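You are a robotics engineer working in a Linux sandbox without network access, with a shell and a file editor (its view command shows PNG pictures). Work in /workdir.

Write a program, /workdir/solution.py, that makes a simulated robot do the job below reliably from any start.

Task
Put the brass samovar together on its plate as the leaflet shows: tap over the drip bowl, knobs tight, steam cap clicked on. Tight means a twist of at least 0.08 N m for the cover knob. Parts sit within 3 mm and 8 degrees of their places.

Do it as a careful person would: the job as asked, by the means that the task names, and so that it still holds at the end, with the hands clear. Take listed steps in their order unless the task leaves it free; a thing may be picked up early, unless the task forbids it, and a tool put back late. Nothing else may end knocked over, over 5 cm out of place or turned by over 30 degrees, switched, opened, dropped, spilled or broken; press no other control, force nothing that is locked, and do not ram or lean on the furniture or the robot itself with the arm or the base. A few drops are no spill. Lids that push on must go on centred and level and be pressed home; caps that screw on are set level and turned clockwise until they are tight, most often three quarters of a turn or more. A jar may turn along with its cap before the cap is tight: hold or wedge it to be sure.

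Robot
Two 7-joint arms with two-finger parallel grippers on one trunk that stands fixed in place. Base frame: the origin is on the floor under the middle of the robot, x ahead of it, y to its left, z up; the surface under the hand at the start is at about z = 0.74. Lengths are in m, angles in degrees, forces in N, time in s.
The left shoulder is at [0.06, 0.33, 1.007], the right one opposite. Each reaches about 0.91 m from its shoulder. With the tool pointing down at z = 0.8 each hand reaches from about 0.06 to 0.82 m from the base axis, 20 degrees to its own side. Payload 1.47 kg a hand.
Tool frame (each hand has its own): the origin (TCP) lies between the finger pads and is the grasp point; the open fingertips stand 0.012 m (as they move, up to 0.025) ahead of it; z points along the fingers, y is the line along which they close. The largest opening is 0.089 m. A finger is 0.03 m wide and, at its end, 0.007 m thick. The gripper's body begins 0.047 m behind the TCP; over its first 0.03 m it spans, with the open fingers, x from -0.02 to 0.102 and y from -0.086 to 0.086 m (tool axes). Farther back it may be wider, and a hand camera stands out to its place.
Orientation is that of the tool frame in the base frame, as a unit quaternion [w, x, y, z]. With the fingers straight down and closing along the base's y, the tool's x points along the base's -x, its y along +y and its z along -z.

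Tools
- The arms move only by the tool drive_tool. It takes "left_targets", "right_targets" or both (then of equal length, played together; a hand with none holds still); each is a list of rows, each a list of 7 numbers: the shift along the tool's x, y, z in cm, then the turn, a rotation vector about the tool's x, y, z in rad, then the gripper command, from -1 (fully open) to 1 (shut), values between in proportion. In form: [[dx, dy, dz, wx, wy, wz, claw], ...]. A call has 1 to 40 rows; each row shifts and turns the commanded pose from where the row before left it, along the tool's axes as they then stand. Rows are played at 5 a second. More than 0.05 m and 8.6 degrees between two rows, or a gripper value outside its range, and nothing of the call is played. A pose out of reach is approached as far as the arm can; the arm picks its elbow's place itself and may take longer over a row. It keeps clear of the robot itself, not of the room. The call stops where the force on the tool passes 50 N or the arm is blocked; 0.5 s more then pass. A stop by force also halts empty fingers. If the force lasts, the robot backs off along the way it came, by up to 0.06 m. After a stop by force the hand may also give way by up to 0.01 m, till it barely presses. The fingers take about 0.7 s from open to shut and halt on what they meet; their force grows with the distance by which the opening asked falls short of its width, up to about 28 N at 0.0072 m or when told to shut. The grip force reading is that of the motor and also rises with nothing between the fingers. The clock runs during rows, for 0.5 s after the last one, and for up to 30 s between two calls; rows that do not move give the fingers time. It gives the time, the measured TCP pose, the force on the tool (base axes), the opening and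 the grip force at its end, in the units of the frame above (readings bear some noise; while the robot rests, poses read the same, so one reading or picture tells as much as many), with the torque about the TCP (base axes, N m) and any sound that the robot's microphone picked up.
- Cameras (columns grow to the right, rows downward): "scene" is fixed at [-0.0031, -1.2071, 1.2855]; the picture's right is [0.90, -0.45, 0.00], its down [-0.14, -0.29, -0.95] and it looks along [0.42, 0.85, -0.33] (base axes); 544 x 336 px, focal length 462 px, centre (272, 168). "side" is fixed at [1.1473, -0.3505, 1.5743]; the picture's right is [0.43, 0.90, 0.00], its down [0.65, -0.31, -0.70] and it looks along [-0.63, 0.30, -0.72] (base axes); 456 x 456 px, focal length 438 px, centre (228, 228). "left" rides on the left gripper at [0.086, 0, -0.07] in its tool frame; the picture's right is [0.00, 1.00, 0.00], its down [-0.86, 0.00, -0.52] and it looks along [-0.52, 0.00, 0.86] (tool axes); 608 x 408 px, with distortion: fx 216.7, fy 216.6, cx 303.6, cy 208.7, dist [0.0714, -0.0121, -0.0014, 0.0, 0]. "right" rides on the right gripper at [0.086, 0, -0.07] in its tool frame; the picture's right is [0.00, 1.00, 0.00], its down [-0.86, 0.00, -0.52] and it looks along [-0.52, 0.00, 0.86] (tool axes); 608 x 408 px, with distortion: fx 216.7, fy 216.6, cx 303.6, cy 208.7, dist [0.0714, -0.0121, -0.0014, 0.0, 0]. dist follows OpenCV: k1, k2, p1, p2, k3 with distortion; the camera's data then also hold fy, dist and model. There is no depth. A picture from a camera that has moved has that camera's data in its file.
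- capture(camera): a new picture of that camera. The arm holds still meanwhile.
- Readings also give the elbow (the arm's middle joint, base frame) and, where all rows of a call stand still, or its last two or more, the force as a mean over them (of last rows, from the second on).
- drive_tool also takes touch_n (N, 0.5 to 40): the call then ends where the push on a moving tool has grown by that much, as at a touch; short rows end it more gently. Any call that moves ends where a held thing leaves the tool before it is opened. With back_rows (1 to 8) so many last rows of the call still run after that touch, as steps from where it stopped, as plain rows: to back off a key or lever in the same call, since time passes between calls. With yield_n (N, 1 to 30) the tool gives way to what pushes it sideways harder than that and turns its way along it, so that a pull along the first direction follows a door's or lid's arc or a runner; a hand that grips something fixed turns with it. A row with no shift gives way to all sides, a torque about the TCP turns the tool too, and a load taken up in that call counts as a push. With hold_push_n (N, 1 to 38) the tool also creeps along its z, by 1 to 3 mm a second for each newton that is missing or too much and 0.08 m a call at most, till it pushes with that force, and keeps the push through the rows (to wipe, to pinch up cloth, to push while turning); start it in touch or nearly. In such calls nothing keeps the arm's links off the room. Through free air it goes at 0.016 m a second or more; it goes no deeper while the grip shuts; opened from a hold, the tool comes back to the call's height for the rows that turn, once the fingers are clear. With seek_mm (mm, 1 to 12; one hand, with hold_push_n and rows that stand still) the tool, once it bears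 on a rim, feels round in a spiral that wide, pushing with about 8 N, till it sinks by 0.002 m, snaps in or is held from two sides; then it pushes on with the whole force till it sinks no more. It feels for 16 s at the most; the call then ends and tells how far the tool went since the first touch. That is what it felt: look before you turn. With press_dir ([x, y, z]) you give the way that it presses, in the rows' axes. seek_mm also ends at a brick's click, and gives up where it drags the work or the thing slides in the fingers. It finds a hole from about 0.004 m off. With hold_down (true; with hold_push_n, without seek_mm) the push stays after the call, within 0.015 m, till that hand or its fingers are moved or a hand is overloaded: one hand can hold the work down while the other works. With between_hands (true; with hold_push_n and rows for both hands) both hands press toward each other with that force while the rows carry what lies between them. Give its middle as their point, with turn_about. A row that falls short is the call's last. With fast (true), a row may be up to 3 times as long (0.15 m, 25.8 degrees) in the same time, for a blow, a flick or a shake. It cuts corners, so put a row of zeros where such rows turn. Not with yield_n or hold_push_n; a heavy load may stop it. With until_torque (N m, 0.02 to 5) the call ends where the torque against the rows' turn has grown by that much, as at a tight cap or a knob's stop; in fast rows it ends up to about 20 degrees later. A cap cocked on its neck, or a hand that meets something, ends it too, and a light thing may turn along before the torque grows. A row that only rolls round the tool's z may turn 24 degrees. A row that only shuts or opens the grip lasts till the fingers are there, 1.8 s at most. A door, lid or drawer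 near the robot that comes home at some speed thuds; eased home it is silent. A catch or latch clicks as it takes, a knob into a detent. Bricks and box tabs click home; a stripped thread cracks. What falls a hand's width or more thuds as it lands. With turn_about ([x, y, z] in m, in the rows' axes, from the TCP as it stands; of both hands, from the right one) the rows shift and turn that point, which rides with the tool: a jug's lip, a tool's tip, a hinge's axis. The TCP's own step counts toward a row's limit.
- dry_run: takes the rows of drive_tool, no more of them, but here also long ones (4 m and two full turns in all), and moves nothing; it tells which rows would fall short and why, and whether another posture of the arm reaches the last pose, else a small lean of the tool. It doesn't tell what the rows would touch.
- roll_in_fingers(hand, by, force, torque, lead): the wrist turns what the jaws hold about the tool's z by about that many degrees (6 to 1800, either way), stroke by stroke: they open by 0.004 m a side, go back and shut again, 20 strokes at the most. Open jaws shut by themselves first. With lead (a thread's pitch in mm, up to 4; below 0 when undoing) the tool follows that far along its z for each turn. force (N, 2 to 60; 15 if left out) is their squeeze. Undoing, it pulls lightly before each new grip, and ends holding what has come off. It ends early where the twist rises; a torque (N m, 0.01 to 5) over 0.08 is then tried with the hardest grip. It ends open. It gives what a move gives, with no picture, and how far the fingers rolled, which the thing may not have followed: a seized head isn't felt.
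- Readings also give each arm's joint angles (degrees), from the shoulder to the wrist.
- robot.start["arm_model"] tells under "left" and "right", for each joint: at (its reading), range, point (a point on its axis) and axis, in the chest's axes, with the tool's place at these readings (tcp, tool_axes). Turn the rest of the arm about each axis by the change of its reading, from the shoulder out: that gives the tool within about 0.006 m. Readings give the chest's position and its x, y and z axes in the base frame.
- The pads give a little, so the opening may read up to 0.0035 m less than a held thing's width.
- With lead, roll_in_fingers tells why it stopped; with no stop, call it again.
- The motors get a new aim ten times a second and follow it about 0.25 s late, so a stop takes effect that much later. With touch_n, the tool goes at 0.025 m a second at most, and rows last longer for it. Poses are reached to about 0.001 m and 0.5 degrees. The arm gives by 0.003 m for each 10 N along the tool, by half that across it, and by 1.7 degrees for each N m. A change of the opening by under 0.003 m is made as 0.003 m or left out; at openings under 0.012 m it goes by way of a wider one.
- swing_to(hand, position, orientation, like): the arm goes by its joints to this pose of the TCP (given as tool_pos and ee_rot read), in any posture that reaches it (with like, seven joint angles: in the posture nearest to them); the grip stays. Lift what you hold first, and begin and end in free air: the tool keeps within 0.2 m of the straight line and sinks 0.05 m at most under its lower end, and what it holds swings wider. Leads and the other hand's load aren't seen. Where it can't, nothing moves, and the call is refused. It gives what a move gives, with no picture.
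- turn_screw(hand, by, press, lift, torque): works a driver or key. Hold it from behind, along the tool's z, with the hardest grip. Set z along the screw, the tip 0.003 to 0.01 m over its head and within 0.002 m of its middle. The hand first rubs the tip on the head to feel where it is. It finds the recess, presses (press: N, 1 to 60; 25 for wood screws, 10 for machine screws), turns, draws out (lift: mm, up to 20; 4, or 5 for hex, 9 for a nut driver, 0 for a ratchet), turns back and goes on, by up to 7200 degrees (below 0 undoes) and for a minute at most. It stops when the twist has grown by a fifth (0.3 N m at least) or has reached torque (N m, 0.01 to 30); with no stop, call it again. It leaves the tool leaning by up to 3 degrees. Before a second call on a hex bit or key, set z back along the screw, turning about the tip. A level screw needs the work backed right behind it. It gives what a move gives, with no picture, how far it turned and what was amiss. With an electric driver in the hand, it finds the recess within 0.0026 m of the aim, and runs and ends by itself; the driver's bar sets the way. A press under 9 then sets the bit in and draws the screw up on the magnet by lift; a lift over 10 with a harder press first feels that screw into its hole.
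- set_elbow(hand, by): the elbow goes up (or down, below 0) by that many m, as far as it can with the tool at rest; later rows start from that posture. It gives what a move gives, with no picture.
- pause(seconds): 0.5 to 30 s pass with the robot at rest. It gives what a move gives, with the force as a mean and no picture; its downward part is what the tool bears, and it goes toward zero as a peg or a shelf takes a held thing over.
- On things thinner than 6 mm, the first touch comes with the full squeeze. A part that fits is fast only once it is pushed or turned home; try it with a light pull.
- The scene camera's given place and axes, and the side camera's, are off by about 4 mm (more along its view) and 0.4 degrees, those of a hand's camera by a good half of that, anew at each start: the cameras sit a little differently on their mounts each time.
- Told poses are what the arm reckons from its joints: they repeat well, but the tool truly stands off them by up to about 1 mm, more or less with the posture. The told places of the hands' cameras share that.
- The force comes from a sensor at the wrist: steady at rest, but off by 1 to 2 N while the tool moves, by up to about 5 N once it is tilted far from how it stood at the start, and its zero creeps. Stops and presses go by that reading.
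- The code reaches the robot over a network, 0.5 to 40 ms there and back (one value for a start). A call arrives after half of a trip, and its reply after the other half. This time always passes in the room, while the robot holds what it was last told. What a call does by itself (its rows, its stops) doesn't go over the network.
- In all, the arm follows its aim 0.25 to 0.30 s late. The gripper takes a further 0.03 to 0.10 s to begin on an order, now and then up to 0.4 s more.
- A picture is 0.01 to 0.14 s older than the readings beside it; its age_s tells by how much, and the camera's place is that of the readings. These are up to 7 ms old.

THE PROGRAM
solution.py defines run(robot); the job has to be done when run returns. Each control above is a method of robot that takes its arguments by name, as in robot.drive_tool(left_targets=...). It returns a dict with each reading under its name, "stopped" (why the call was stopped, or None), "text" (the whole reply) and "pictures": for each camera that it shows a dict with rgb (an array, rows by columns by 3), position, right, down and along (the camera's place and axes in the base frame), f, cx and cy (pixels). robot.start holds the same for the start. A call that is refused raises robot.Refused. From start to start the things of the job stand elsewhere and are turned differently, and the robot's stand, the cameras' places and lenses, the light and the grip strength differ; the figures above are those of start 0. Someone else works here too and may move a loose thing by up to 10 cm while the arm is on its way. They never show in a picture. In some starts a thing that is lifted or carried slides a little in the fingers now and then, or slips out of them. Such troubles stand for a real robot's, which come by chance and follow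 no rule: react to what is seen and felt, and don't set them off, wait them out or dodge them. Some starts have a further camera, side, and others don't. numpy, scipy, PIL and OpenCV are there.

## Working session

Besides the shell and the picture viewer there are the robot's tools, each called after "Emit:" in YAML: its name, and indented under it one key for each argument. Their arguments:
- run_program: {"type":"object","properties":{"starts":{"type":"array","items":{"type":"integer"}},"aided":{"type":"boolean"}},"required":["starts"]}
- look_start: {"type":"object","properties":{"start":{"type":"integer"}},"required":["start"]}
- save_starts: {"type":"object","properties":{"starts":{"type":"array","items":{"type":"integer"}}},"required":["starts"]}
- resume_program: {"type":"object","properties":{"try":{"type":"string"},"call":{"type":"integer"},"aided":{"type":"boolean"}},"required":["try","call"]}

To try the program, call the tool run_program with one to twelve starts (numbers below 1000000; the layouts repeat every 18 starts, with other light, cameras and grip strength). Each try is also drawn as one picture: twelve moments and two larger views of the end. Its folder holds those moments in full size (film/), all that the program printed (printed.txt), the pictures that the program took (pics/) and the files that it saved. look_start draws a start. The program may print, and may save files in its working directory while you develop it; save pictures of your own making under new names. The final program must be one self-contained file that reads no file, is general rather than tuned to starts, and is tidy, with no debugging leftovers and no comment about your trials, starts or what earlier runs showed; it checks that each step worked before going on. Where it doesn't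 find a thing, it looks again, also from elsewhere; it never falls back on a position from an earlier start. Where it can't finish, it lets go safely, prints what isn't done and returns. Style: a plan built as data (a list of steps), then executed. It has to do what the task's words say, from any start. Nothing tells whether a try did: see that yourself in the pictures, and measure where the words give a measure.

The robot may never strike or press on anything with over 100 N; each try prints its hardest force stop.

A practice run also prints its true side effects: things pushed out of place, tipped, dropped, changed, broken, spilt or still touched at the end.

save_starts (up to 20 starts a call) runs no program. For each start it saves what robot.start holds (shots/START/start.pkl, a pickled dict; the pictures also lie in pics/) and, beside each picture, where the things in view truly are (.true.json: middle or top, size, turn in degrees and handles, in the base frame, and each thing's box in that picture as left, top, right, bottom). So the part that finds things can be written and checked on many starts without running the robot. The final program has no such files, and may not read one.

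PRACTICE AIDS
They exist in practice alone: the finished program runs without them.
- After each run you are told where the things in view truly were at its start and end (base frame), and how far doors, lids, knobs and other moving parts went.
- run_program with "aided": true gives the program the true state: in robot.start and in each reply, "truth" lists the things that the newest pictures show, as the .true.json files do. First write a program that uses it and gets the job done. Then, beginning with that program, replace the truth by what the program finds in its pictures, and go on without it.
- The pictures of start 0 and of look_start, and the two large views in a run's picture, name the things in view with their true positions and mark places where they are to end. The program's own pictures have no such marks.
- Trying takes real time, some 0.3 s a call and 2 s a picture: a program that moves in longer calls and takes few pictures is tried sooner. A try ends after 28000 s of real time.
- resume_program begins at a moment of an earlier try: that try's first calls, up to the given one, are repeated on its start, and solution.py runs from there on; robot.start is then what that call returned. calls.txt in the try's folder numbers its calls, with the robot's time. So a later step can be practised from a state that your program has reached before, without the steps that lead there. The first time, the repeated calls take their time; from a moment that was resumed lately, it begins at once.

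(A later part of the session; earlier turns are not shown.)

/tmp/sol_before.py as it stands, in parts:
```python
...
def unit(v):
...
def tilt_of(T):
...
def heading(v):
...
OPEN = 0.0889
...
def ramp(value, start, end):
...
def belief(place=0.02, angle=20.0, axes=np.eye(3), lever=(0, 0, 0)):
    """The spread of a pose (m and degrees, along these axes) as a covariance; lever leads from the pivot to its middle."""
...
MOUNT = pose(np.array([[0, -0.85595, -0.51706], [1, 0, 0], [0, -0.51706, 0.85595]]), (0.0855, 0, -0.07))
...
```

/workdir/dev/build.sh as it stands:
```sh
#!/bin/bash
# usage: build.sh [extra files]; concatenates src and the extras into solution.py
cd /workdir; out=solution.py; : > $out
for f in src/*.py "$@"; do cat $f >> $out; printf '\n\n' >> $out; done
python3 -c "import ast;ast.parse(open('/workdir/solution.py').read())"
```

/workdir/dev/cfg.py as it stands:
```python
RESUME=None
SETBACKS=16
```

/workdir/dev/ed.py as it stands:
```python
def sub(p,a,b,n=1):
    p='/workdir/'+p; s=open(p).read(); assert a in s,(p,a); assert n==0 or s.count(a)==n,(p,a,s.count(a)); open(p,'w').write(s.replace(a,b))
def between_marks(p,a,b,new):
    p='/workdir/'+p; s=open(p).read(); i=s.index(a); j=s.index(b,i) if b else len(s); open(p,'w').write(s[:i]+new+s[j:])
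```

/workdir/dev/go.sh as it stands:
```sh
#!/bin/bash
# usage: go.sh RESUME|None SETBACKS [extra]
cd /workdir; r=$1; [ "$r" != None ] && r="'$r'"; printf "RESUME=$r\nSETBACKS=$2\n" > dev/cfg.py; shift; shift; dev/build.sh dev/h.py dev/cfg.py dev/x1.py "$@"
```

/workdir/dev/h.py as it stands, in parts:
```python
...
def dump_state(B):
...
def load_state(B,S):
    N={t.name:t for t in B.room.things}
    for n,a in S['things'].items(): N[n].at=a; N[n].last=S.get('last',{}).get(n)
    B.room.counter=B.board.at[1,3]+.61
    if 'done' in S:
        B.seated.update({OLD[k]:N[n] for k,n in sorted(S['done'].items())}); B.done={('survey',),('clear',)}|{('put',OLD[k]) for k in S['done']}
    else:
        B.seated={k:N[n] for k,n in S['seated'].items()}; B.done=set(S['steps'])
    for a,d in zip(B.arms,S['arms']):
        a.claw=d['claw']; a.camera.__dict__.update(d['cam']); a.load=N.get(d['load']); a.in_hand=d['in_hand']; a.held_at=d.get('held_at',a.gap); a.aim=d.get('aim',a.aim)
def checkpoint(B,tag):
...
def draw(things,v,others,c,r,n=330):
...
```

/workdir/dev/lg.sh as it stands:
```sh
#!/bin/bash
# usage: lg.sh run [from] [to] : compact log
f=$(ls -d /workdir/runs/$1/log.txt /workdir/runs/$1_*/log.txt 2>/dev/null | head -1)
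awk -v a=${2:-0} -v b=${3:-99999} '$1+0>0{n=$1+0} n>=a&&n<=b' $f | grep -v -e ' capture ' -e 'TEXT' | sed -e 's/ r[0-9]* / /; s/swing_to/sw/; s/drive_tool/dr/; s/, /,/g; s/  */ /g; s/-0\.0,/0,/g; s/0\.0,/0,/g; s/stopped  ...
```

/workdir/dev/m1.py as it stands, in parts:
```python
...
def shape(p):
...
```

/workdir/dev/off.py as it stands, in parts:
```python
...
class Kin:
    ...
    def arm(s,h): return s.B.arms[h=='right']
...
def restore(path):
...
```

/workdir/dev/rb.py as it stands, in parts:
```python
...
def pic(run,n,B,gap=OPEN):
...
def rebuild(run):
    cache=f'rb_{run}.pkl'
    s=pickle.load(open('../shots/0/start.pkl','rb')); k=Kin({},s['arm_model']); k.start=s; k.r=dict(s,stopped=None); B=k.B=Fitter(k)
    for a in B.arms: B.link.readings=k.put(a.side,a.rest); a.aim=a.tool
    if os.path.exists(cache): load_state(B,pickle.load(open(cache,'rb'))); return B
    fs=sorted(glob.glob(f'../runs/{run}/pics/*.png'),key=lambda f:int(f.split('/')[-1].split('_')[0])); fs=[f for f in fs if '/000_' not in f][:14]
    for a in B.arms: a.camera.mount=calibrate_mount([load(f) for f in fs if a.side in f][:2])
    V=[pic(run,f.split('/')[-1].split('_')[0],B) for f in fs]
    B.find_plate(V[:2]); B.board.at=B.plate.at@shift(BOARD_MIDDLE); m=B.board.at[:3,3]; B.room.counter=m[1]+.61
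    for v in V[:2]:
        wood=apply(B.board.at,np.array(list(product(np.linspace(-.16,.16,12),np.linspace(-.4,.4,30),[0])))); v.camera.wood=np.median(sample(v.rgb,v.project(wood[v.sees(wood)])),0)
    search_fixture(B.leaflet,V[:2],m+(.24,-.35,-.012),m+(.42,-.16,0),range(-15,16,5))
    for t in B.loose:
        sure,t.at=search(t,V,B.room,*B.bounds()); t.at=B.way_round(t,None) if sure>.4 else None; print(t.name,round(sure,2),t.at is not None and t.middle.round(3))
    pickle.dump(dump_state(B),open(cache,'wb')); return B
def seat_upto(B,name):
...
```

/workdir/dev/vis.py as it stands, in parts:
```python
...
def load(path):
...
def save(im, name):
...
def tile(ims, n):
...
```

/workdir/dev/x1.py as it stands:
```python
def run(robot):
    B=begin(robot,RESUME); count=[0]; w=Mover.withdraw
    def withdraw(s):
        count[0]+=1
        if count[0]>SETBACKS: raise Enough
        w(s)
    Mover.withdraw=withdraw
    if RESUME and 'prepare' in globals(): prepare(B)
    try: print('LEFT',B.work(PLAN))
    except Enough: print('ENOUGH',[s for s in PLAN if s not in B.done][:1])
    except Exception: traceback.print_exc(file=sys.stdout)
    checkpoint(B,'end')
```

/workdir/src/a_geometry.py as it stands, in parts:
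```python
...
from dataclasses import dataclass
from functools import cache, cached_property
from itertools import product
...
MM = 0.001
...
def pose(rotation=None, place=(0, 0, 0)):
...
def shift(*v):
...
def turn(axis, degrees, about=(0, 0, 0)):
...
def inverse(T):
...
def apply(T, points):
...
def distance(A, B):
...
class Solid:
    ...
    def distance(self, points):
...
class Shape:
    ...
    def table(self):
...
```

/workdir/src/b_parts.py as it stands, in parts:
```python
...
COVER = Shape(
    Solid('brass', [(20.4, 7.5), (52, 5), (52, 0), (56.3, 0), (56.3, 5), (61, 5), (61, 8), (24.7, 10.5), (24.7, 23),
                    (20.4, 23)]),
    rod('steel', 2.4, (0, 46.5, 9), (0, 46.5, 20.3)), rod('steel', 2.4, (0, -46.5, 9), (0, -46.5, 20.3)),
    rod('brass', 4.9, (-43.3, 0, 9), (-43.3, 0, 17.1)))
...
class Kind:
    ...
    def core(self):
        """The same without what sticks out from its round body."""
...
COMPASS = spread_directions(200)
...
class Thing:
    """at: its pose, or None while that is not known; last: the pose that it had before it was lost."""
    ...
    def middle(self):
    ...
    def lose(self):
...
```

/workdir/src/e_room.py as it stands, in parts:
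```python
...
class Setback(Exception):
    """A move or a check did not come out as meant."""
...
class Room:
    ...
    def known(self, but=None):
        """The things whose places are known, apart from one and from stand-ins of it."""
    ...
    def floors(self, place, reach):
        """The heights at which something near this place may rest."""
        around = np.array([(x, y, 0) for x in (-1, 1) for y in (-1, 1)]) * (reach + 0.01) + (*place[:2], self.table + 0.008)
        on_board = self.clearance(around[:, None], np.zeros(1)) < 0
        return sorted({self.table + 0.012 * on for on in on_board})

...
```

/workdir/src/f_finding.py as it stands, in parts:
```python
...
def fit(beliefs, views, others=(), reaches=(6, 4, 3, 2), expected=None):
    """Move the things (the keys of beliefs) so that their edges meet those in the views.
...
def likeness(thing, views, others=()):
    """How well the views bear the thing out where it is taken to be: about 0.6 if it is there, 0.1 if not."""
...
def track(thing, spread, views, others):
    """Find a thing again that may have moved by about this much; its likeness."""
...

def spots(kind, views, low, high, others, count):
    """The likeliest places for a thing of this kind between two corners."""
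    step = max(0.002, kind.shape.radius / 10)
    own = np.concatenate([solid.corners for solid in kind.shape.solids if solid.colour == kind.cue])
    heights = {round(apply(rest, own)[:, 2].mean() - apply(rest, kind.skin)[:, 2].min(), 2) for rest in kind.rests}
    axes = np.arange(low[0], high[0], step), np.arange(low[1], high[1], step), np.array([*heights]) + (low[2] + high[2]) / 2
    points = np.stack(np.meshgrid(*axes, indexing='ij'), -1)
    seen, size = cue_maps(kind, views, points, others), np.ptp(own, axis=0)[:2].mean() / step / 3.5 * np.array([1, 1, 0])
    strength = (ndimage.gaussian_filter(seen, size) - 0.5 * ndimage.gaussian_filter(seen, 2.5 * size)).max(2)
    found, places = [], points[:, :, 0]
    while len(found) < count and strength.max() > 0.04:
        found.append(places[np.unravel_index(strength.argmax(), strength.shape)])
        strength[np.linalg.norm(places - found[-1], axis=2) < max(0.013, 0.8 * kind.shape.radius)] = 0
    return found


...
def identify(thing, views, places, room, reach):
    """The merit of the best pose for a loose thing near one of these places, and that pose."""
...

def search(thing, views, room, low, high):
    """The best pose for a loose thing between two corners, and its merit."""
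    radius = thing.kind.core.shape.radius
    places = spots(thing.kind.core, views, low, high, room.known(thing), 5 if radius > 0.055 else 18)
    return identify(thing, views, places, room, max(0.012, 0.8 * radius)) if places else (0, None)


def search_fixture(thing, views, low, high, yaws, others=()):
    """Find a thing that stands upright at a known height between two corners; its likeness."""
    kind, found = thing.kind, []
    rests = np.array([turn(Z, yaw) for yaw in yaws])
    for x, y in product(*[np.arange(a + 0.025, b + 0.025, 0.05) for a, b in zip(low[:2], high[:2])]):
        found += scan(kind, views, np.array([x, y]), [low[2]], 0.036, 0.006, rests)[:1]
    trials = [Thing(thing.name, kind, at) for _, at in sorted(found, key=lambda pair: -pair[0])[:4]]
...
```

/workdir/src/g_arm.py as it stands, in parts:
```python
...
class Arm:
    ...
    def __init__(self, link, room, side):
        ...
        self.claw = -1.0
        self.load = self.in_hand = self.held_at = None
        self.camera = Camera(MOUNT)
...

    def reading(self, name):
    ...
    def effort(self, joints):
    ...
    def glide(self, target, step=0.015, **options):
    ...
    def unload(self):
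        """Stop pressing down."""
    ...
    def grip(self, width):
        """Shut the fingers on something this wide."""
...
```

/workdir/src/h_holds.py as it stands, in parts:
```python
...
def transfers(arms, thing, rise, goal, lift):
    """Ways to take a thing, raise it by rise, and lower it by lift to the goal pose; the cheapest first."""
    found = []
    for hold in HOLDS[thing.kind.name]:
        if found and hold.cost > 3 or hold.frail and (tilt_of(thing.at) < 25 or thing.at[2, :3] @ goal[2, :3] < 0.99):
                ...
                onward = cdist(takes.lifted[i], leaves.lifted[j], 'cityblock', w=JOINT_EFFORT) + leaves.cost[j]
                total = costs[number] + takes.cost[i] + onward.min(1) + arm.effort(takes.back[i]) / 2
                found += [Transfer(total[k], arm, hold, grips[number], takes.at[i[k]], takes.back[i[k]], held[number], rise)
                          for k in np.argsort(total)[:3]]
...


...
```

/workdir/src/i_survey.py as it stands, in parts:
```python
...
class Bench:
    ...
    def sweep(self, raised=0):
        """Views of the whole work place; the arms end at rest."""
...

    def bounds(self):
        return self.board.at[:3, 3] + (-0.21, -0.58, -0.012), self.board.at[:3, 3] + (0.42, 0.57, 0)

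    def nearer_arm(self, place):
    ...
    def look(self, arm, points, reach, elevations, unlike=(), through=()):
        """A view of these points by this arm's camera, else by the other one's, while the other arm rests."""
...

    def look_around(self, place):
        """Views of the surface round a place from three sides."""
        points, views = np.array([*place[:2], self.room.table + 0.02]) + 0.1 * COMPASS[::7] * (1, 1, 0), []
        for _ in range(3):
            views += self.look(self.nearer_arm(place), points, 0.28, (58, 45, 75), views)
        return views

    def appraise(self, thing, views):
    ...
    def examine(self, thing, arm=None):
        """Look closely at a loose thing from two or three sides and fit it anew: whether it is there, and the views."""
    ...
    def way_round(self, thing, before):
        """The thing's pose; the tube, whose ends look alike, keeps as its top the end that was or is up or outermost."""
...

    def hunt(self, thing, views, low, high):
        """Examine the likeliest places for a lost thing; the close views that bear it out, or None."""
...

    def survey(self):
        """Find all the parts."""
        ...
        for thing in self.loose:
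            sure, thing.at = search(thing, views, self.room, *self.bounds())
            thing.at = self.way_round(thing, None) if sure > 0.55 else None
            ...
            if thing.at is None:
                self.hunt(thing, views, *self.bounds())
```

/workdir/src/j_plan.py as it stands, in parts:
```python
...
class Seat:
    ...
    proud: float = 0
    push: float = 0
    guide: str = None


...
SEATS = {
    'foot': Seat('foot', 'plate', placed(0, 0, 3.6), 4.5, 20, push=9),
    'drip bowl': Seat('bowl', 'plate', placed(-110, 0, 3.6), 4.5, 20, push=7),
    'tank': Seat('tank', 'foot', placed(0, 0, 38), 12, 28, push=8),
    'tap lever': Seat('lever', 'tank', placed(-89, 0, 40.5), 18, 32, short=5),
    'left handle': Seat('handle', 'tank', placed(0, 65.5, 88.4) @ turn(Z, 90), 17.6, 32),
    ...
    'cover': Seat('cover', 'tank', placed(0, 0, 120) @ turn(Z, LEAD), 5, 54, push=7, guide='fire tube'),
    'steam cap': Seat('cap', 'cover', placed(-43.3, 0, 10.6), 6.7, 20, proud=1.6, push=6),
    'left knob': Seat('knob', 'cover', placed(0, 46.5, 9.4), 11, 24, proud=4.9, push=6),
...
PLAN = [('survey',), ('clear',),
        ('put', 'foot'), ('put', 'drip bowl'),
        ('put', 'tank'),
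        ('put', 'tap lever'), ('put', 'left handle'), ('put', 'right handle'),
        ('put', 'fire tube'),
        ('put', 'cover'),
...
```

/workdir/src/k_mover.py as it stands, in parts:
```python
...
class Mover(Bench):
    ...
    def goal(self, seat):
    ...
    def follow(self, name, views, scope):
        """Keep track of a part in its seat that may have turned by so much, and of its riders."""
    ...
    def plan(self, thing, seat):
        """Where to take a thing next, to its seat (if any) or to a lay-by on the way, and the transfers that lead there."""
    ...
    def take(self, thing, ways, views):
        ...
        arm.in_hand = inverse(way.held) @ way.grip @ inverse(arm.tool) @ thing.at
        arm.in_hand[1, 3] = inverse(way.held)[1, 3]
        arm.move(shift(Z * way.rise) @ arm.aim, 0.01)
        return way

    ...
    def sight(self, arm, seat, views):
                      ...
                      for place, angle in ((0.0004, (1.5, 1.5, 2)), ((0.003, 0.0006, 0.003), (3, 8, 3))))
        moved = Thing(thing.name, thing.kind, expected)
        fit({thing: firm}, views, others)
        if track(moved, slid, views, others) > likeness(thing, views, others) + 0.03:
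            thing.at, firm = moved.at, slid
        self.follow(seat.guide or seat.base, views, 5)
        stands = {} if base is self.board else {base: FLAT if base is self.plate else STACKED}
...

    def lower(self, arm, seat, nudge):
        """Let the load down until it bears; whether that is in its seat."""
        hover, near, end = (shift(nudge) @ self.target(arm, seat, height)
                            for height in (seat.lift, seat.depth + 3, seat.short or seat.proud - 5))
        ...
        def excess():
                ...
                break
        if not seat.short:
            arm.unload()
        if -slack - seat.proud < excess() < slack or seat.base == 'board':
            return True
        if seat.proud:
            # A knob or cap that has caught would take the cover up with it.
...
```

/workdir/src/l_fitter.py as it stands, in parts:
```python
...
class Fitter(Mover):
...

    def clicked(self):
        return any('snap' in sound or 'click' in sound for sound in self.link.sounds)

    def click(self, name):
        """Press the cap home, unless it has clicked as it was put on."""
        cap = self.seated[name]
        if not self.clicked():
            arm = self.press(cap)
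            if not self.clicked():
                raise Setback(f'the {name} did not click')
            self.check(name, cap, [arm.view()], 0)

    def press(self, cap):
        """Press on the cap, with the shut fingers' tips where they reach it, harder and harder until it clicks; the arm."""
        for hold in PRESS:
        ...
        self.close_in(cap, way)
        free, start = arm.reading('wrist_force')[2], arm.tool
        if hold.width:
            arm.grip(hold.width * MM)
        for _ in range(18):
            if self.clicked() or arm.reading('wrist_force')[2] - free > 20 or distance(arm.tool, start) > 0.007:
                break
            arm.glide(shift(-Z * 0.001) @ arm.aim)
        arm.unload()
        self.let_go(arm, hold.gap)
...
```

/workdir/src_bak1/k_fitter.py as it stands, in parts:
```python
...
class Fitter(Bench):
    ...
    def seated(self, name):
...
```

```bash
cd /workdir/runs; for f in $(grep -l "slipped out" */log.txt); do echo "== $f"; grep -B7 "SETBACK.*slipped out" $f | grep -v -e capture -e TEXT | sed -e 's/ r[0-9]* / /; s/F \[.*gap/gap/; s/, /,/g' | cut -c1-150 | tail -14; done 2>/dev/null | head -150
```

```text
== 028_start2/log.txt
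260 t391.2 drive_tool left 2x[0.02,0.01,2.81,0.0,-0.0,0.0] c-0.30  [0.6194,0.404,0.7873] gap 0.058 0.0  
261 t392.8 drive_tool left 5x[0.0,0.0,2.2,-0.0,-0.0,0.0] c-0.30 {'touch_n': 4} [0.6175,0.4005,0.7654] gap 0.058 0.0  
262 t394.2 drive_tool left 1x[0.0,-0.0,0.0,0.0,-0.0,-0.0] c1.00  [0.6175,0.4005,0.7657] gap 0.0501 27.7  
263 t396.6 drive_tool left 5x[-0.59,0.0,-3.96,0.0,-0.0,-0.0] c1.00  [0.6183,0.3999,0.8046] gap 0.0501 28.2  
264 t398.5 swing_to left   [0.6186,0.3776,0.8394] [-4,22,-6,113,32,41,90] gap 0.0 21.8 stopped (left hand): the held thing left the tool 
   # SETBACK the handle 2 slipped out of the fingers
== 031_start32/log.txt
--
   # near handle 2 left (20.7,0,26.6) lean 7 in part 50
247 t416.5 drive_tool left 2x[-0.02,-0.06,2.78,0.01,0.0,-0.0] c-0.30  [0.7777,0.375,0.7901] gap 0.0581 0.1  
248 t418.0 drive_tool left 5x[0.0,0.0,2.2,0.0,0.0,0.0] c-0.30 {'touch_n': 4} [0.7798,0.3748,0.768] gap 0.0581 0.1  
249 t419.5 drive_tool left 1x[0.0,0.0,0.0,0.0,0.0,0.0] c1.00  [0.7797,0.3745,0.768] gap 0.0499 27.6  
250 t421.0 drive_tool left 5x[0.53,-0.05,-3.96,0.0,0.0,0.0] c1.00  [0.7802,0.3746,0.8051] gap 0.0 22.7 stopped in row 5 (left hand): the held thing le
   # SETBACK the handle 2 slipped out of the fingers
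--
   # near handle 1 left (20.7,0,26.6) lean 58 in part 100
544 t1089.9 drive_tool left 2x[0.08,0.0,2.91,0.0,0.0,0.0] c-0.30  [0.4163,0.3083,0.7899] gap 0.0581 0.1  
545 t1091.5 drive_tool left 5x[0.0,0.0,2.2,0.0,0.0,0.0] c-0.30 {'touch_n': 4} [0.4111,0.2909,0.7785] gap 0.0581 0.1  
546 t1093.0 drive_tool left 1x[0.0,0.0,0.0,0.0,0.0,0.0] c1.00  [0.4111,0.2909,0.7787] gap 0.0499 27.2  
547 t1094.6 drive_tool left 5x[3.4,0.01,-2.11,0.0,0.0,0.0] c1.00  [0.4111,0.2911,0.8193] gap 0.0161 3.2 stopped in row 5 (left hand): the held thing l
   # SETBACK the handle 1 slipped out of the fingers
== 034_start30/log.txt
63 t133.1 drive_tool left 2x[-0.02,0.03,2.31,-0.0,0.0,0.0] c-0.53  [0.4528,0.1267,0.8367] gap 0.068 0.1  
64 t134.9 drive_tool left 6x[0.0,0.0,2.7,0.0,0.0,0.0] c-0.53 {'touch_n': 4} [0.4459,0.1291,0.8098] gap 0.068 0.0  
65 t136.3 drive_tool left 1x[0.0,0.0,0.0,0.0,0.0,0.0] c1.00  [0.446,0.1291,0.81] gap 0.0532 27.5  
66 t137.9 drive_tool left 5x[-1.04,0.01,-3.86,0.0,0.0,0.0] c1.00  [0.4461,0.1289,0.8503] gap 0.0532 28.1  
67 t139.5 swing_to left   [0.5131,0.0172,0.8394] [28,30,4,96,10,64,44] gap 0.0 16.7 stopped (left hand): the held thing left the tool 
   # SETBACK the foot 1 slipped out of the fingers
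== 034_start53/log.txt
288 t552.1 drive_tool right 2x[0.01,-0.08,2.91,-0.0,0.0,-0.01] c0.50  [0.6442,-0.494,0.7816] gap 0.022 0.0  
289 t553.6 drive_tool right 5x[0.0,0.0,2.1,0.0,0.0,0.0] c0.50 {'touch_n': 4} [0.6626,-0.4925,0.7707] gap 0.022 0.0  
290 t554.5 drive_tool right 1x[0.0,0.0,0.0,0.0,0.0,0.0] c1.00  [0.6623,-0.4923,0.7708] gap 0.016 28.2  
291 t556.1 drive_tool right 5x[3.45,0.01,-2.02,0.0,0.0,0.0] c1.00  [0.6624,-0.4923,0.8105] gap 0.016 28.4  
292 t557.8 swing_to right   [0.7426,-0.4518,0.8598] [-31,42,11,108,-44,-26,11] gap 0.0 22.9 stopped (right hand): the held thing left the tool 
   # SETBACK the handle 2 slipped out of the fingers
--
807 t1438.5 drive_tool right 2x[0.01,0.0,2.81,-0.0,-0.0,-0.0] c0.45  [0.6273,0.1335,0.8145] gap 0.0248 0.2  
808 t1440.0 drive_tool right 5x[0.0,0.0,2.2,0.0,0.0,0.0] c0.45 {'touch_n': 4} [0.6384,0.1358,0.795] gap 0.0248 0.0  
809 t1441.0 drive_tool right 1x[0.0,0.0,0.0,0.0,0.0,0.0] c1.00  [0.6384,0.1358,0.7951] gap 0.0148 28.1  
810 t1442.5 drive_tool right 5x[2.0,0.0,-3.46,0.0,0.0,0.0] c1.00  [0.6385,0.1362,0.8348] gap 0.0148 28.1  
811 t1444.4 swing_to right   [0.5949,0.1252,0.93] [46,31,-4,91,-22,33,44] gap 0.0 22.9 stopped (right hand): the held thing left the tool {'heard': 't
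   # SETBACK the lid 1 slipped out of the fingers
```

```bash
cd /workdir/dev; python3 - <<'E'
from ed import *
# grips whose own camera cannot see the seat
sub('src/h_holds.py',"""                total = costs[number] + takes.cost[i] + onward.min(1) + arm.effort(takes.back[i]) / 2
""","""                blind = ramp((goal - leaves.at[j[0]] @ held[number] @ MOUNT)[2, 3], -0.02, 0.02)
                total = costs[number] + 5 * blind + takes.cost[i] + onward.min(1) + arm.effort(takes.back[i]) / 2
""")
sub('src/h_holds.py',"""    \"\"\"Ways to take a thing, raise it by rise, and lower it by lift to the goal pose; the cheapest first.\"\"\"
""","""    \"\"\"Ways to take a thing, raise it by rise, and lower it by lift to the goal pose; the cheapest first.
    A grip is dear if its camera ends below the goal, from where it cannot see the seat.\"\"\"
""")
# anchored in-hand prior
sub('src/g_arm.py',"self.load = self.in_hand = self.held_at = None","self.load = self.in_hand = self.as_taken = self.held_at = None")
sub('src/k_mover.py',"""        arm.in_hand[1, 3] = inverse(way.held)[1, 3]
""","""        arm.in_hand[1, 3] = inverse(way.held)[1, 3]
        arm.as_taken = arm.in_hand
""")
sub('src/k_mover.py',"""        moved = Thing(thing.name, thing.kind, expected)
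        fit({thing: firm}, views, others)
        if track(moved, slid, views, others) > likeness(thing, views, others) + 0.03:
            thing.at, firm = moved.at, slid
""","""        moved = Thing(thing.name, thing.kind, arm.tool @ arm.as_taken)
        fit({thing: firm}, views, others)
        if track(moved, slid, views, others) > likeness(thing, views, others) + 0.03:
            thing.at, firm, expected = moved.at, slid, arm.tool @ arm.as_taken
""")
sub('dev/h.py',"a.in_hand=d['in_hand'];","a.in_hand=a.as_taken=d['in_hand'];")
# click in hand
sub('src/j_plan.py',"""    push: the force (N) with which it may be helped in; guide: what it has to go over, if not the base.\"\"\"""",
"""    push: the force (N) with which it may be helped in; snaps: whether it clicks on; guide: what it has to go over,
    if not the base.\"\"\"""")
sub('src/j_plan.py',"""    push: float = 0
""","""    push: float = 0
    snaps: bool = False
""")
sub('src/j_plan.py',"proud=1.6, push=6),","proud=1.6, push=6, snaps=True),")
sub('src/k_mover.py',"""    def lower(self, arm, seat, nudge):
        \"\"\"Let the load down until it bears; whether that is in its seat.\"\"\"
""","""    def clicked(self):
        return any('snap' in sound or 'click' in sound for sound in self.link.sounds)

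    def press_home(self, arm, free, force):
        \"\"\"Press down harder and harder until there is a click, or the upward force has grown from free by this much.\"\"\"
        start = arm.tool
        for _ in range(25):
            if self.clicked() or arm.reading('wrist_force')[2] - free > force or distance(arm.tool, start) > 0.007:
                break
            arm.glide(shift(-Z * 0.001) @ arm.aim)

    def lower(self, arm, seat, nudge):
        \"\"\"Let the load down until it bears; whether that is in its seat. Unless it is nudged, a cap has to click.\"\"\"
""")
sub('src/k_mover.py',"""        if not seat.short:
            arm.unload()
        if -slack - seat.proud < excess() < slack or seat.base == 'board':
            return True
""","""        if seat.snaps and excess() < slack:
            self.press_home(arm, free, 14)
        if not seat.short:
            arm.unload()
        down = -slack - seat.proud < excess() < slack or seat.base == 'board'
        if self.clicked() or down and nudge.any() if seat.snaps else down:
            return True
""")
sub('src/l_fitter.py',"""    def clicked(self):
        return any('snap' in sound or 'click' in sound for sound in self.link.sounds)

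""","")
sub('src/l_fitter.py',"""        free, start = arm.reading('wrist_force')[2], arm.tool
        if hold.width:
            arm.grip(hold.width * MM)
        for _ in range(18):
            if self.clicked() or arm.reading('wrist_force')[2] - free > 20 or distance(arm.tool, start) > 0.007:
                break
            arm.glide(shift(-Z * 0.001) @ arm.aim)
""","""        free = arm.reading('wrist_force')[2]
        if hold.width:
            arm.grip(hold.width * MM)
        self.press_home(arm, free, 20)
""")
sub('src/l_fitter.py',"Press on the cap, with the shut fingers' tips where they reach it, harder and harder until it clicks; the arm.","Press the cap home, with the shut fingers' tips where they reach it; the arm that did.")
# the cover's top as a place to look
sub('src/e_room.py',"""        \"\"\"The heights at which something near this place may rest.\"\"\"
""","""        \"\"\"The heights at which something near this place may rest: on the cover, the board or the table.\"\"\"
        for thing in self.known():
            x, y, z = apply(inverse(thing.at), place)
            if thing.kind.shape is COVER and 0.026 < np.hypot(x, y) < 0.06 and 0 < z < 0.04:
                return [thing.at[2, 3] + 0.009]
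""")
sub('src/i_survey.py',"""    def look_around(self, place):
        \"\"\"Views of the surface round a place from three sides.\"\"\"
        points, views = np.array([*place[:2], self.room.table + 0.02]) + 0.1 * COMPASS[::7] * (1, 1, 0), []
        for _ in range(3):
            views += self.look(self.nearer_arm(place), points, 0.28, (58, 45, 75), views)
        return views
""","""    def look_around(self, points, reach):
        \"\"\"Views of these points from three sides.\"\"\"
        views = []
        for _ in range(3):
            views += self.look(self.nearer_arm(points.mean(0)), points, reach, (58, 45, 75), views)
        return views
""")
between_marks('src/i_survey.py',"    def hunt(self","    def survey(self",'''    def hunt(self, thing, views, places):
        """Examine the likeliest of the places that places(views) gives for a lost thing; close views of it, or None."""
        views = list(views)
        for _ in range(3):
            sure, thing.at = search(thing, views, places(views), self.room)
            if sure < 0.25:
                break
            thing.at = self.way_round(thing, thing.last)
            there, close = self.examine(thing)
            if there:
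                return close
            views += close
        thing.at = None
        return None

    def grounds(self, thing):
        """Where to look for a lost thing, in turn: views, and a function that gives likely places in them."""
        if thing.last is not None:
            place = np.array([*apply(thing.last, thing.kind.shape.middle)[:2], self.room.table + 0.02])
            yield self.look_around(place + 0.1 * COMPASS[::7] * (1, 1, 0), 0.28), partial(self.spots, thing, around=place)
        yield self.sweep(), partial(self.spots, thing)
        for cover in self.room.known():
            if cover.kind.shape is COVER and thing.kind.name in ('cap', 'knob'):
                ring = np.array([apply(cover.at @ turn(Z, angle), (0.043, 0, 0.018)) for angle in range(0, 360, 20)])
                yield self.look_around(ring, 0.18), lambda views: list(ring)
        yield self.sweep(0.07), partial(self.spots, thing)

    def find(self, thing):
        """Look for a lost thing until it is found; close views of it."""
        for views, places in self.grounds(thing):
            if close := self.hunt(thing, views, places):
                self.room.missing.discard(thing)
                return close
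        self.room.missing.add(thing)
        raise Setback(f'the {thing.name} was not found')

''')
sub('src/i_survey.py',"""    def bounds(self):
        return self.board.at[:3, 3] + (-0.21, -0.58, -0.012), self.board.at[:3, 3] + (0.42, 0.57, 0)
""","""    def spots(self, thing, views, around=None):
        \"\"\"Likely places for a thing on the board or the table, anywhere or just around a place.\"\"\"
        low, high = self.board.at[:3, 3] + np.array([(-0.21, -0.58, -0.012), (0.42, 0.57, 0)])
        if around is not None:
            low, high = np.maximum(low, around - 0.17), np.minimum(high, around + 0.17)
        return spots(thing.kind.core, views, low, high, self.room.known(thing))
""")
sub('src/i_survey.py',"search(thing, views, self.room, *self.bounds())","search(thing, views, self.spots(thing, views), self.room)")
sub('src/i_survey.py',"self.hunt(thing, views, *self.bounds())","self.hunt(thing, views, partial(self.spots, thing))")
sub('src/a_geometry.py',"from functools import cache, cached_property","from functools import cache, cached_property, partial")
sub('src/f_finding.py',"def spots(kind, views, low, high, others, count):","def spots(kind, views, low, high, others):")
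sub('src/f_finding.py',"while len(found) < count and strength.max() > 0.04:","while len(found) < (5 if kind.shape.radius > 0.055 else 18) and strength.max() > 0.04:")
between_marks('src/f_finding.py',"def search(thing","def search_fixture",'''def search(thing, views, places, room):
    """The merit of the best pose for a loose thing at one of these rough places, if any, and that pose."""
    return identify(thing, views, places, room, max(0.012, 0.8 * thing.kind.core.shape.radius)) if places else (0, None)


''')
sub('dev/rb.py',"search(t,V,B.room,*B.bounds())","search(t,V,B.spots(t,V),B.room)")
E
cat lib.py ov.py | head -60; grep -n "bounds" ../src/*.py
```

```text
import glob,os,sys,json,pickle,time
os.environ.setdefault('OPENBLAS_NUM_THREADS','1')
for _f in sorted(glob.glob('/workdir/src/*.py')):
    exec(compile(open(_f).read(),_f,'exec'))
from vis import load,save,tile
def quat_pose(p,q): return pose(Rotation.from_quat([q[1],q[2],q[3],q[0]]).as_matrix(),p)
def camera_pose(picture):
    axes = np.array([picture['right'], picture['down'], picture['along']]).T
    return pose(Rotation.from_matrix(axes).as_matrix(), picture['position'])


from data import *
NAMES={'keyhole plate':'plate','samovar foot':'foot','drip bowl':'bowl','samovar tank':'tank','tap lever':'lever','fire tube':'tube','tank cover':'cover','side handle':'handle','chimney crown':'crown','little teapot':'pot','little teapot top':'lid','cover knob':'knob','steam cap':'cap','samovar parts board':'board','samovar leaflet':'leaflet'}
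def overlay(t,v,n=200,margin=1.2,dots=True,others=(),c=None,r=None):
    c=t.middle if c is None else c; r=t.kind.shape.radius*margin if r is None else r
    d=unit(c-v.eye[:3,3]); u=unit(np.cross(d,-v.eye[:3,1])); w=np.cross(u,d)
    F=pose(np.array([u,w,-d]).T,c); res=r*2/n
    im=plane(v,F,n,n,res,0)
    if dots:
      for t in [t]+list(others):
        pts,_=t.kind.shape.edges(apply(inverse(t.at),v.eye[:3,3]),res*4); pts=apply(t.at,pts); pts=pts[v.sees(pts,[o for o in others if o is not t])] if len(others) else pts; q=apply(inverse(F),pts); D=np.linalg.norm(c-v.eye[:3,3])
        q=q[:,:2]*(D/(D-q[:,2]))[:,None]/res*[1,-1]+n/2
        for a,b in q.astype(int):
            if 0<=a<n-1 and 0<=b<n-1: im[b:b+1+(n>250),a:a+1+(n>250)]=(0,60,255) if t.kind.shape.solids[0].colour in('brass','copper') and t.kind.name!='handle' else (255,0,0)
    return im
RUNS=[f'007_start{i}' for i in(0,1,2,5,12,13,14,17)]
class Fake:
    Refused=KeyError
    def __init__(s,n): s.start=pickle.load(open(f'../shots/{n%18}/start.pkl','rb'))
def unpack(D,B):
    V=[]
    for d in D:
        v=View.__new__(View); v.__dict__.update(d); a=B.arms[d['hand']=='right']; a.camera.__dict__.update(d['camera']); v.camera=a.camera
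        v.fingers=[Thing('finger',KINDS['pad'],f) for f in d['fingers']]; V.append(v)
    return V
def bench(run):
    n=int(run.split('start')[1]); B=Bench(Fake(n)); D,ats,rests,rd=pickle.load(open(f'../runs/{run}/survey.pkl','rb'))
    for t,a in zip(B.room.things,ats): t.at=a
    for a,r in zip(B.arms,rests): a.rest=r
    B.link.readings=rd; B.room.counter=B.board.at[1,3]+.6
    return B,unpack(D,B)
def layout(n,make=None):
    run=[r for r in sorted(os.listdir('../runs')) if r[:3] in('007','008') and r.endswith(f'start{n}') and os.path.exists(f'../runs/{r}/poses.pkl')][-1]
    B=make(Fake(n)) if make else Fitter(Fake(n)); P=pickle.load(open(f'../runs/{run}/poses.pkl','rb'))
    for k,a in P: [t for t in B.room.things if t.kind.name==k and t.at is None][0].at=a
    B.room.counter=B.board.at[1,3]+.61; B.link.readings=dict(B.link.readings)
    if n==12: B.loose[10].at=shift(.429,.389,.752)@turn(Z,250); B.loose[2].at=shift(.53,.375,.752)
    for t in B.loose:
        for _ in range(3): t.at=shift(-Z*B.room.drop(t))@t.at
    return B
```

```bash
cd /workdir/dev; python3 - <<'E'
from ed import *
sub('src/k_mover.py',"""        down = -slack - seat.proud < excess() < slack or seat.base == 'board'
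        if self.clicked() or down and nudge.any() if seat.snaps else down:
            return True
""","""        down = -slack - seat.proud < excess() < slack or seat.base == 'board'
        if seat.snaps and self.clicked() or down and (nudge.any() or not seat.snaps):
            return True
""")
E
cat > c9.py <<'E'
from rb import *
run='042_start103'; B=rebuild(run); seat_upto(B,'steam cap'); cover=B.seated['cover']
cap=[t for t in B.loose if t.kind.name=='cap'][0]; cap.at=None
out=[]
for f in sorted(glob.glob(f'../runs/{run}/pics/*.png'),key=lambda f:int(f.split('/')[-1].split('_')[0])):
    n=int(f.split('/')[-1].split('_')[0])
    if 620<n<800:
        p=json.load(open(f[:-3]+'json')); e=np.array(p['position']); d=cover.middle-e
        if np.linalg.norm(d)<.3 and unit(d)@p['along']>.6 and d[2]<-.02: out.append(n); print(n,round(np.linalg.norm(d),2),round(np.degrees(np.arcsin(-unit(d)[2]))),round(heading(-d)),end=' | ')
print(cover.middle)
E
python3 c9.py
```

```text
625 0.13 32 78 | 628 0.14 47 -80 | 631 0.25 16 65 | 635 0.24 15 -64 | 637 0.14 58 -57 | 639 0.16 46 117 | 641 0.23 8 127 | 643 0.24 8 -180 | 647 0.17 13 -46 | 657 0.19 44 -119 | 659 0.21 55 -94 | 675 0.19 43 120 | 677 0.21 55 96 | 704 0.22 68 -144 | 706 0.25 79 -99 | 720 0.22 67 144 | 722 0.25 78 102 | 746 0.25 16 65 | 749 0.24 15 -64 | 752 0.23 8 128 | 756 0.18 12 -69 | 759 0.24 8 -180 | 773 0.19 44 -119 | 775 0.21 55 -94 | 789 0.19 43 121 | 791 0.21 54 96 | [ 0.57345346 -0.07686568  0.9250859 ]
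```

```bash
cd /workdir/dev; cat >> c9.py <<'E'
V=[pic(run,n,B) for n in (637,639,657,659,675,677)]
B.seated['cover'].at=cover.at
fit({cover:belief(.002,1)},V,B.room.known()); B.follow('cover',V,10)
for name in('cap','knob'):
  t=[t for t in B.loose if t.kind.name==name][0]; old=t.at; t.at=None
  for vs in (V[:3],V[2:5],V[3:],V[:2]):
    ring=[apply(cover.at @ turn(Z, angle), (0.043, 0, 0.018)) for angle in range(0, 360, 20)]
    c=time.process_time(); s,t.at=search(t,vs,ring,B.room); print('\n',name,round(s,2),t.middle.round(3),round(tilt_of(t.at)),round(B.appraise(t,V[:2]),2),round(time.process_time()-c),end='')
    if name=='cap' and vs[0] is V[2]: save(tile([draw([t,cover],v,B.room.known(),cover.middle,.07) for v in V],3),'a')
    t.at=None
  t.at=old
E
python3 c9.py | tail -8
```

```text
 cap 0.46 [ 0.562 -0.107  0.934] 137 0.43 2
 cap 0.72 [ 0.561 -0.108  0.934] 137 0.26 2
 cap 0.46 [ 0.54  -0.094  0.934] 128 0.1 1
 cap 0.53 [ 0.562 -0.107  0.935] 138 0.53 1
 knob 0.35 [ 0.589 -0.027  0.934] 65 0.21 2
 knob 0.35 [ 0.562 -0.109  0.934] 129 0.2 2
 knob 0.27 [ 0.586 -0.12   0.933] 74 0.06 2
 knob 0.35 [ 0.589 -0.027  0.934] 65 0.21 1
```

View /workdir/v/a.png

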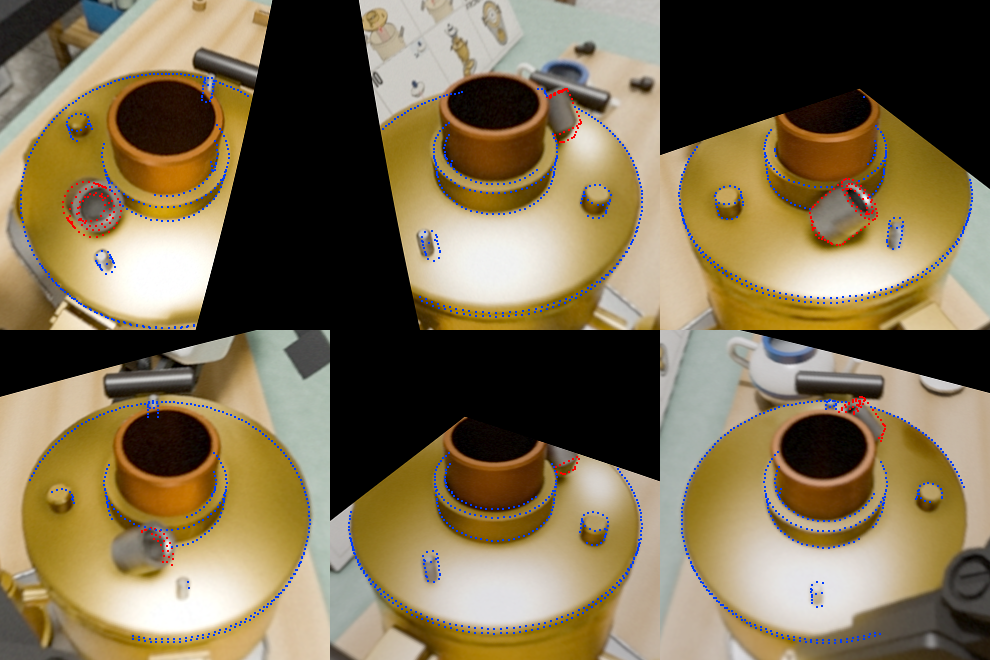

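```bash
cd /workdir/dev; awk '$1>=520 && $1<=600 {printf "%s:%s ", $1, substr($4,1,2)}' ../runs/042_start103/calls.txt; echo; cat > c10.py <<'E'
from rb import *
run='042_start103'; B=rebuild(run); seat_upto(B,'steam cap'); cover=B.seated['cover']
V=[pic(run,n,B) for n in (637,639,657,659,675,677)]
fit({cover:belief(.002,1)},V,B.room.known()); B.follow('cover',V,10)
B.done=set(PLAN[:PLAN.index(('put','steam cap'))])
S=dump_state(B) if hasattr(B.link.robot,'model') else None
cap=[t for t in B.loose if t.kind.name=='cap'][0]
print(cap.at is not None and (cap.middle,tilt_of(cap.at)), [(t.name,t.at is not None) for t in B.loose])
pickle.dump(S,open(f'../runs/{run}/state_a.pkl','wb'))
cap.at=B.goal(SEATS['steam cap']); cap.lose(); pickle.dump(dump_state(B),open(f'../runs/{run}/state_b.pkl','wb'))
E
python3 c10.py; cat > x7.py <<'E'
def prepare(B):
    for a in B.arms: a.aim=a.tool; a.claw=float(np.clip(1-2*a.gap/OPEN,-1,1))
E
python3 - <<'E'
import pickle
s=pickle.load(open('/workdir/shots/0/start.pkl','rb')); print(s.keys())
E
ls ../shots
```

```text
520:dr 521:dr 522:dr 523:ca 524:sw 525:sw 526:ca 527:sw 528:ca 529:dr 530:sw 531:ca 532:dr 533:dr 534:dr 535:dr 536:sw 537:sw 538:sw 539:ca 540:ca 541:dr 542:ca 543:ca 544:dr 545:pa 546:dr 547:dr 548:dr 549:dr 550:dr 551:pa 552:dr 553:sw 554:sw 555:ca 556:ca 557:dr 558:ca 559:ca 560:dr 561:pa 562:dr 563:dr 564:dr 565:dr 566:dr 567:dr 568:ca 569:ca 570:sw 571:sw 572:sw 573:sw 574:ca 575:sw 576:sw 577:ca 578:sw 579:sw 580:ca 581:sw 582:sw 583:ca 584:sw 585:ca 586:sw 587:ca 588:sw 589:ca 590:sw 591:ca 592:sw 593:sw 594:sw 595:ca 596:sw 597:sw 598:ca 599:sw 600:sw 
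(array([ 0.42299938, -0.45662797,  0.76023825]), np.float64(90.00665545016297)) [('tank 1', True), ('pot 1', True), ('tube 1', True), ('cover 1', True), ('foot 1', True), ('bowl 1', True), ('crown 1', True), ('lid 1', True), ('handle 1', True), ('handle 2', True), ('lever 1', True), ('knob 1', True), ('knob 2', True), ('cap 1', True)]
dict_keys(['stopped', 'text', 'clock', 'left_tool_pos', 'left_ee_rot', 'left_wrist_force', 'left_moment', 'left_finger_gap', 'left_grasp_force', 'left_joint angles', 'left_elbow', 'right_tool_pos', 'right_ee_rot', 'right_wrist_force', 'right_moment', 'right_finger_gap', 'right_grasp_force', 'right_joint angles', 'right_elbow', 'chest position', 'chest axes', 'pictures', 'arm_model'])
0
1
10
11
12
13
14
15
16
17
2
3
4
5
6
7
8
9
```

```bash
cd /workdir/dev; python3 - <<'E'
from off import *
for f in 'ab':
    p=f'../runs/042_start103/state_{f}.pkl'; S=pickle.load(open(p,'rb')); S['model']=pickle.load(open('../shots/13/start.pkl','rb'))['arm_model']; S['n']=573 if f=='b' else 522; pickle.dump(S,open(p,'wb'))
B=restore('042_start103/state_a.pkl'); cap=B.loose[-1]; seat=SEATS['steam cap']
stop,ways=B.plan(cap,seat); print(stop is seat,len(ways))
for w in ways[:40:3]: print(w.arm.side,round(w.cost,1),w.hold.centre,'lean',round(180-tilt_of(w.at@w.grip)),'in part',round(180-tilt_of(w.grip)),'cam',(w.grip@MOUNT)[2,3].round(3))
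E
./go.sh 042_start103/state_b.pkl 6 dev/x7.py
```

```text
True 24
right 11.7 (0, 0, 10) lean 0 in part 90 cam 0.105
right 11.9 (0, 0, 10) lean 0 in part 90 cam 0.105
right 13.2 (0, 0, 10) lean 0 in part 90 cam 0.1
right 14.0 (0, 0, 10) lean 0 in part 90 cam 0.1
right 15.6 (0, 0, 10) lean 0 in part 90 cam -0.066
right 15.9 (0, 0, 10) lean 0 in part 90 cam -0.066
right 17.0 (0, 0, 10) lean 0 in part 90 cam -0.07
right 17.8 (0, 0, 10) lean 0 in part 90 cam -0.07
```

Emit:
resume_program:
  try: "042_start103"
  call: 573

```text
start 103: the program ran to its end; ended at 1847 s after 497 calls; force stops 0; side effects: none; picture: runs/043_start103/film.png
truly, at the start (base frame, m): keyhole plate middle [0.526, -0.077, 0.757], turned -91.0 degrees; samovar foot middle [0.425, 0.085, 0.777], turned -91.0 degrees; drip bowl middle [0.562, 0.126, 0.769], turned 66.0 degrees; samovar tank middle [0.753, 0.082, 0.791], turned 16.0 degrees; tap lever middle [0.57, 0.357, 0.777], turned -64.0 degrees; fire tube middle [0.485, 0.282, 0.822], turned -94.0 degrees; tank cover middle [0.377, -0.249, 0.763], turned -112.0 degrees; side handle middle [0.502, 0.365, 0.75], turned 72.0 degrees; side handle middle [0.467, -0.516, 0.752], turned 55.0 degrees; chimney crown middle [0.561, -0.227, 0.77], turned -91.0 degrees; little teapot middle [0.628, -0.323, 0.786], turned -10.0 degrees; little teapot top middle [0.707, -0.066, 0.762], turned 170.0 degrees; cover knob middle [0.559, -0.438, 0.763], turned 108.0 degrees; cover knob middle [0.656, -0.489, 0.763], turned -46.0 degrees; steam cap middle [0.422, -0.457, 0.76], turned 85.0 degrees; samovar parts board middle [0.523, -0.077, 0.756], turned -91.0 degrees
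truly, at the end (base frame, m): keyhole plate middle [0.527, -0.076, 0.757], turned -91.0 degrees; samovar foot middle [0.574, -0.077, 0.781], turned -120.0 degrees; drip bowl middle [0.464, -0.075, 0.773], turned 51.0 degrees; samovar tank middle [0.546, -0.077, 0.857], turned -89.0 degrees; tap lever middle [0.485, -0.078, 0.86], turned -88.0 degrees; fire tube middle [0.575, -0.075, 0.887], turned -4.0 degrees; tank cover middle [0.574, -0.076, 0.925], turned -92.0 degrees; side handle middle [0.576, -0.155, 0.899], turned -89.0 degrees; side handle middle [0.572, 0.003, 0.899], turned 91.0 degrees; chimney crown middle [0.574, -0.076, 0.963], turned -77.0 degrees; little teapot middle [0.574, -0.076, 1.005], turned -90.0 degrees; little teapot top middle [0.574, -0.077, 1.047], turned -161.0 degrees; cover knob middle [0.573, -0.123, 0.939], turned -39.0 degrees; cover knob middle [0.576, -0.029, 0.939], turned 120.0 degrees; steam cap middle [0.53, -0.074, 0.935], turned 40.0 degrees; churn crank middle [0.28, 0.576, 1.026], turned to 0.0 degrees (shut 0.0, open 360.0)
truly, parts that move: churn crank turns from 0 (shut) to 360 (open) degrees: 0 at the start, 0 to 0 on the way, 0 at the end
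LEFT []
== end at call 1069 clock 1846.6 real 1982
```

```bash
cd /workdir/dev; W=190 ./lg.sh 043_start103 | grep -e '#' -e '==' -e snap | head -70; ls ../runs/043_start103/dbg | head -40
```

```text
== put steam cap
 # examine cap 1 [0. 0.1] 
 # examine cap 1 [0. 0.43] 
 # examine cap 1 [1. 0.6] 
 # examine cap 1 [1. 0.53] 
 # plan cap 1 LAY-BY [-0.1 -0.17 0.01] tilt 90 18 right 8.3
 # near cap 1 right (0,0,10) lean 0 in part 90
 # sight cap 1 [0.63 1. ] 
 # lower True [0.4 0.4 2.1]
 # examine cap 1 [1. 0.69] 
 # plan cap 1 seat 24 left 10.0
 # near cap 1 left (0,0,10) lean 0 in part 90
 # sight cap 1 [0.58 0.68] 
695 t1166.7 dr left 1x[-0.1,0,0,0,0,0.0] c1.00 [0.5118,-0.0884,0.9428] F [-3.8,1.3,13.1] M [0.02,0.18,-0.26] gap 0.0168 26.7 {'heard': 'snap'}
 # lower True [-0.2 -0.7 -0.6]
 # sits cap 1 [1. 0.63] 
 # off [-0.4 -0.9 -0.8] 0.3 0.0
 # [put steam cap 573-700 t1170 c38]
== click steam cap
 # [click steam cap 700-700 t1170 c0]
== put left knob
 # examine knob 2 [1. 0.83] 
 # plan knob 2 seat 142 right 5.9
 # near knob 2 right (0,0,21) lean 60 in part 30
 # sight knob 2 [0.63 0.56] 
 # lower True [-0.4 -0.4 5.1]
 # sits knob 2 [1. 0.56] 
 # off [-1.2 0.2 5.1] 0.4 0.0
 # [put left knob 700-732 t1221 c7]
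== put right knob
 # examine knob 1 [1. 0.76] 
 # plan knob 1 seat 140 right 7.0
 # near knob 1 right (0,0,21) lean 30 in part 60
 # sight knob 1 [0.49 0.63] 
 # lower True [ 0.2 -0.3 5.2]
 # sits knob 1 [1. 0.65] 
 # off [ 0.2 -0.1 4.5] 0.5 0.0
 # [put right knob 732-760 t1262 c6]
== tighten left knob
 # near knob 1 right (0,0,21) lean 60 in part 60
 # near knob 2 left (0,0,23) lean 15 in part 15
 # stroke -0.021 180
 # stroke -0.013 180
 # stroke -0.005 180
 # stroke 0.017 180
 # stroke -0.016 180
 # stroke -0.0 180
 # stroke 0.011 180
 # stroke -0.028 180
 # stroke 0.024 180
 # stroke -0.016 180
 # stroke -0.01 180
 # stroke 0.108 180
 # stroke 0.123 13
 # sits knob 2 [1. 0.85] 
 # off [ 0.7 -0. -0.9] 0.4 0.0
 # [tighten left knob 760-821 t1398 c5]
== tighten right knob
 # near knob 2 left (0,0,21) lean 60 in part 60
 # near knob 1 right (0,0,23) lean 45 in part 45
 # stroke -0.013 90
 # stroke -0.043 90
 # stroke -0.024 90
 # stroke 0.022 90
 # stroke 0.033 90
 # stroke -0.009 90
 # stroke -0.016 90
 # stroke -0.03 90
 # stroke 0.005 90
 # stroke -0.009 90
1035_examine_lid.pkl
1035_examine_lid.png
1047_sight_lid.pkl
1047_sight_lid.png
1055_sits_lid.pkl
1055_sits_lid.png
1062_sits_lever.pkl
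1062_sits_lever.png
1068_sits_lever.pkl
1068_sits_lever.png
592_examine_cap.pkl
592_examine_cap.png
632_examine_cap.pkl
632_examine_cap.png
641_examine_cap.pkl
641_examine_cap.png
646_examine_cap.pkl
646_examine_cap.png
656_sight_cap.pkl
656_sight_cap.png
665_examine_cap.pkl
665_examine_cap.png
681_sight_cap.pkl
681_sight_cap.png
700_sits_cap.pkl
700_sits_cap.png
708_examine_knob.pkl
708_examine_knob.png
721_sight_knob.pkl
721_sight_knob.png
732_sits_knob.pkl
732_sits_knob.png
739_examine_knob.pkl
739_examine_knob.png
752_sight_knob.pkl
752_sight_knob.png
760_sits_knob.pkl
760_sits_knob.png
821_sits_knob.pkl
821_sits_knob.png
```

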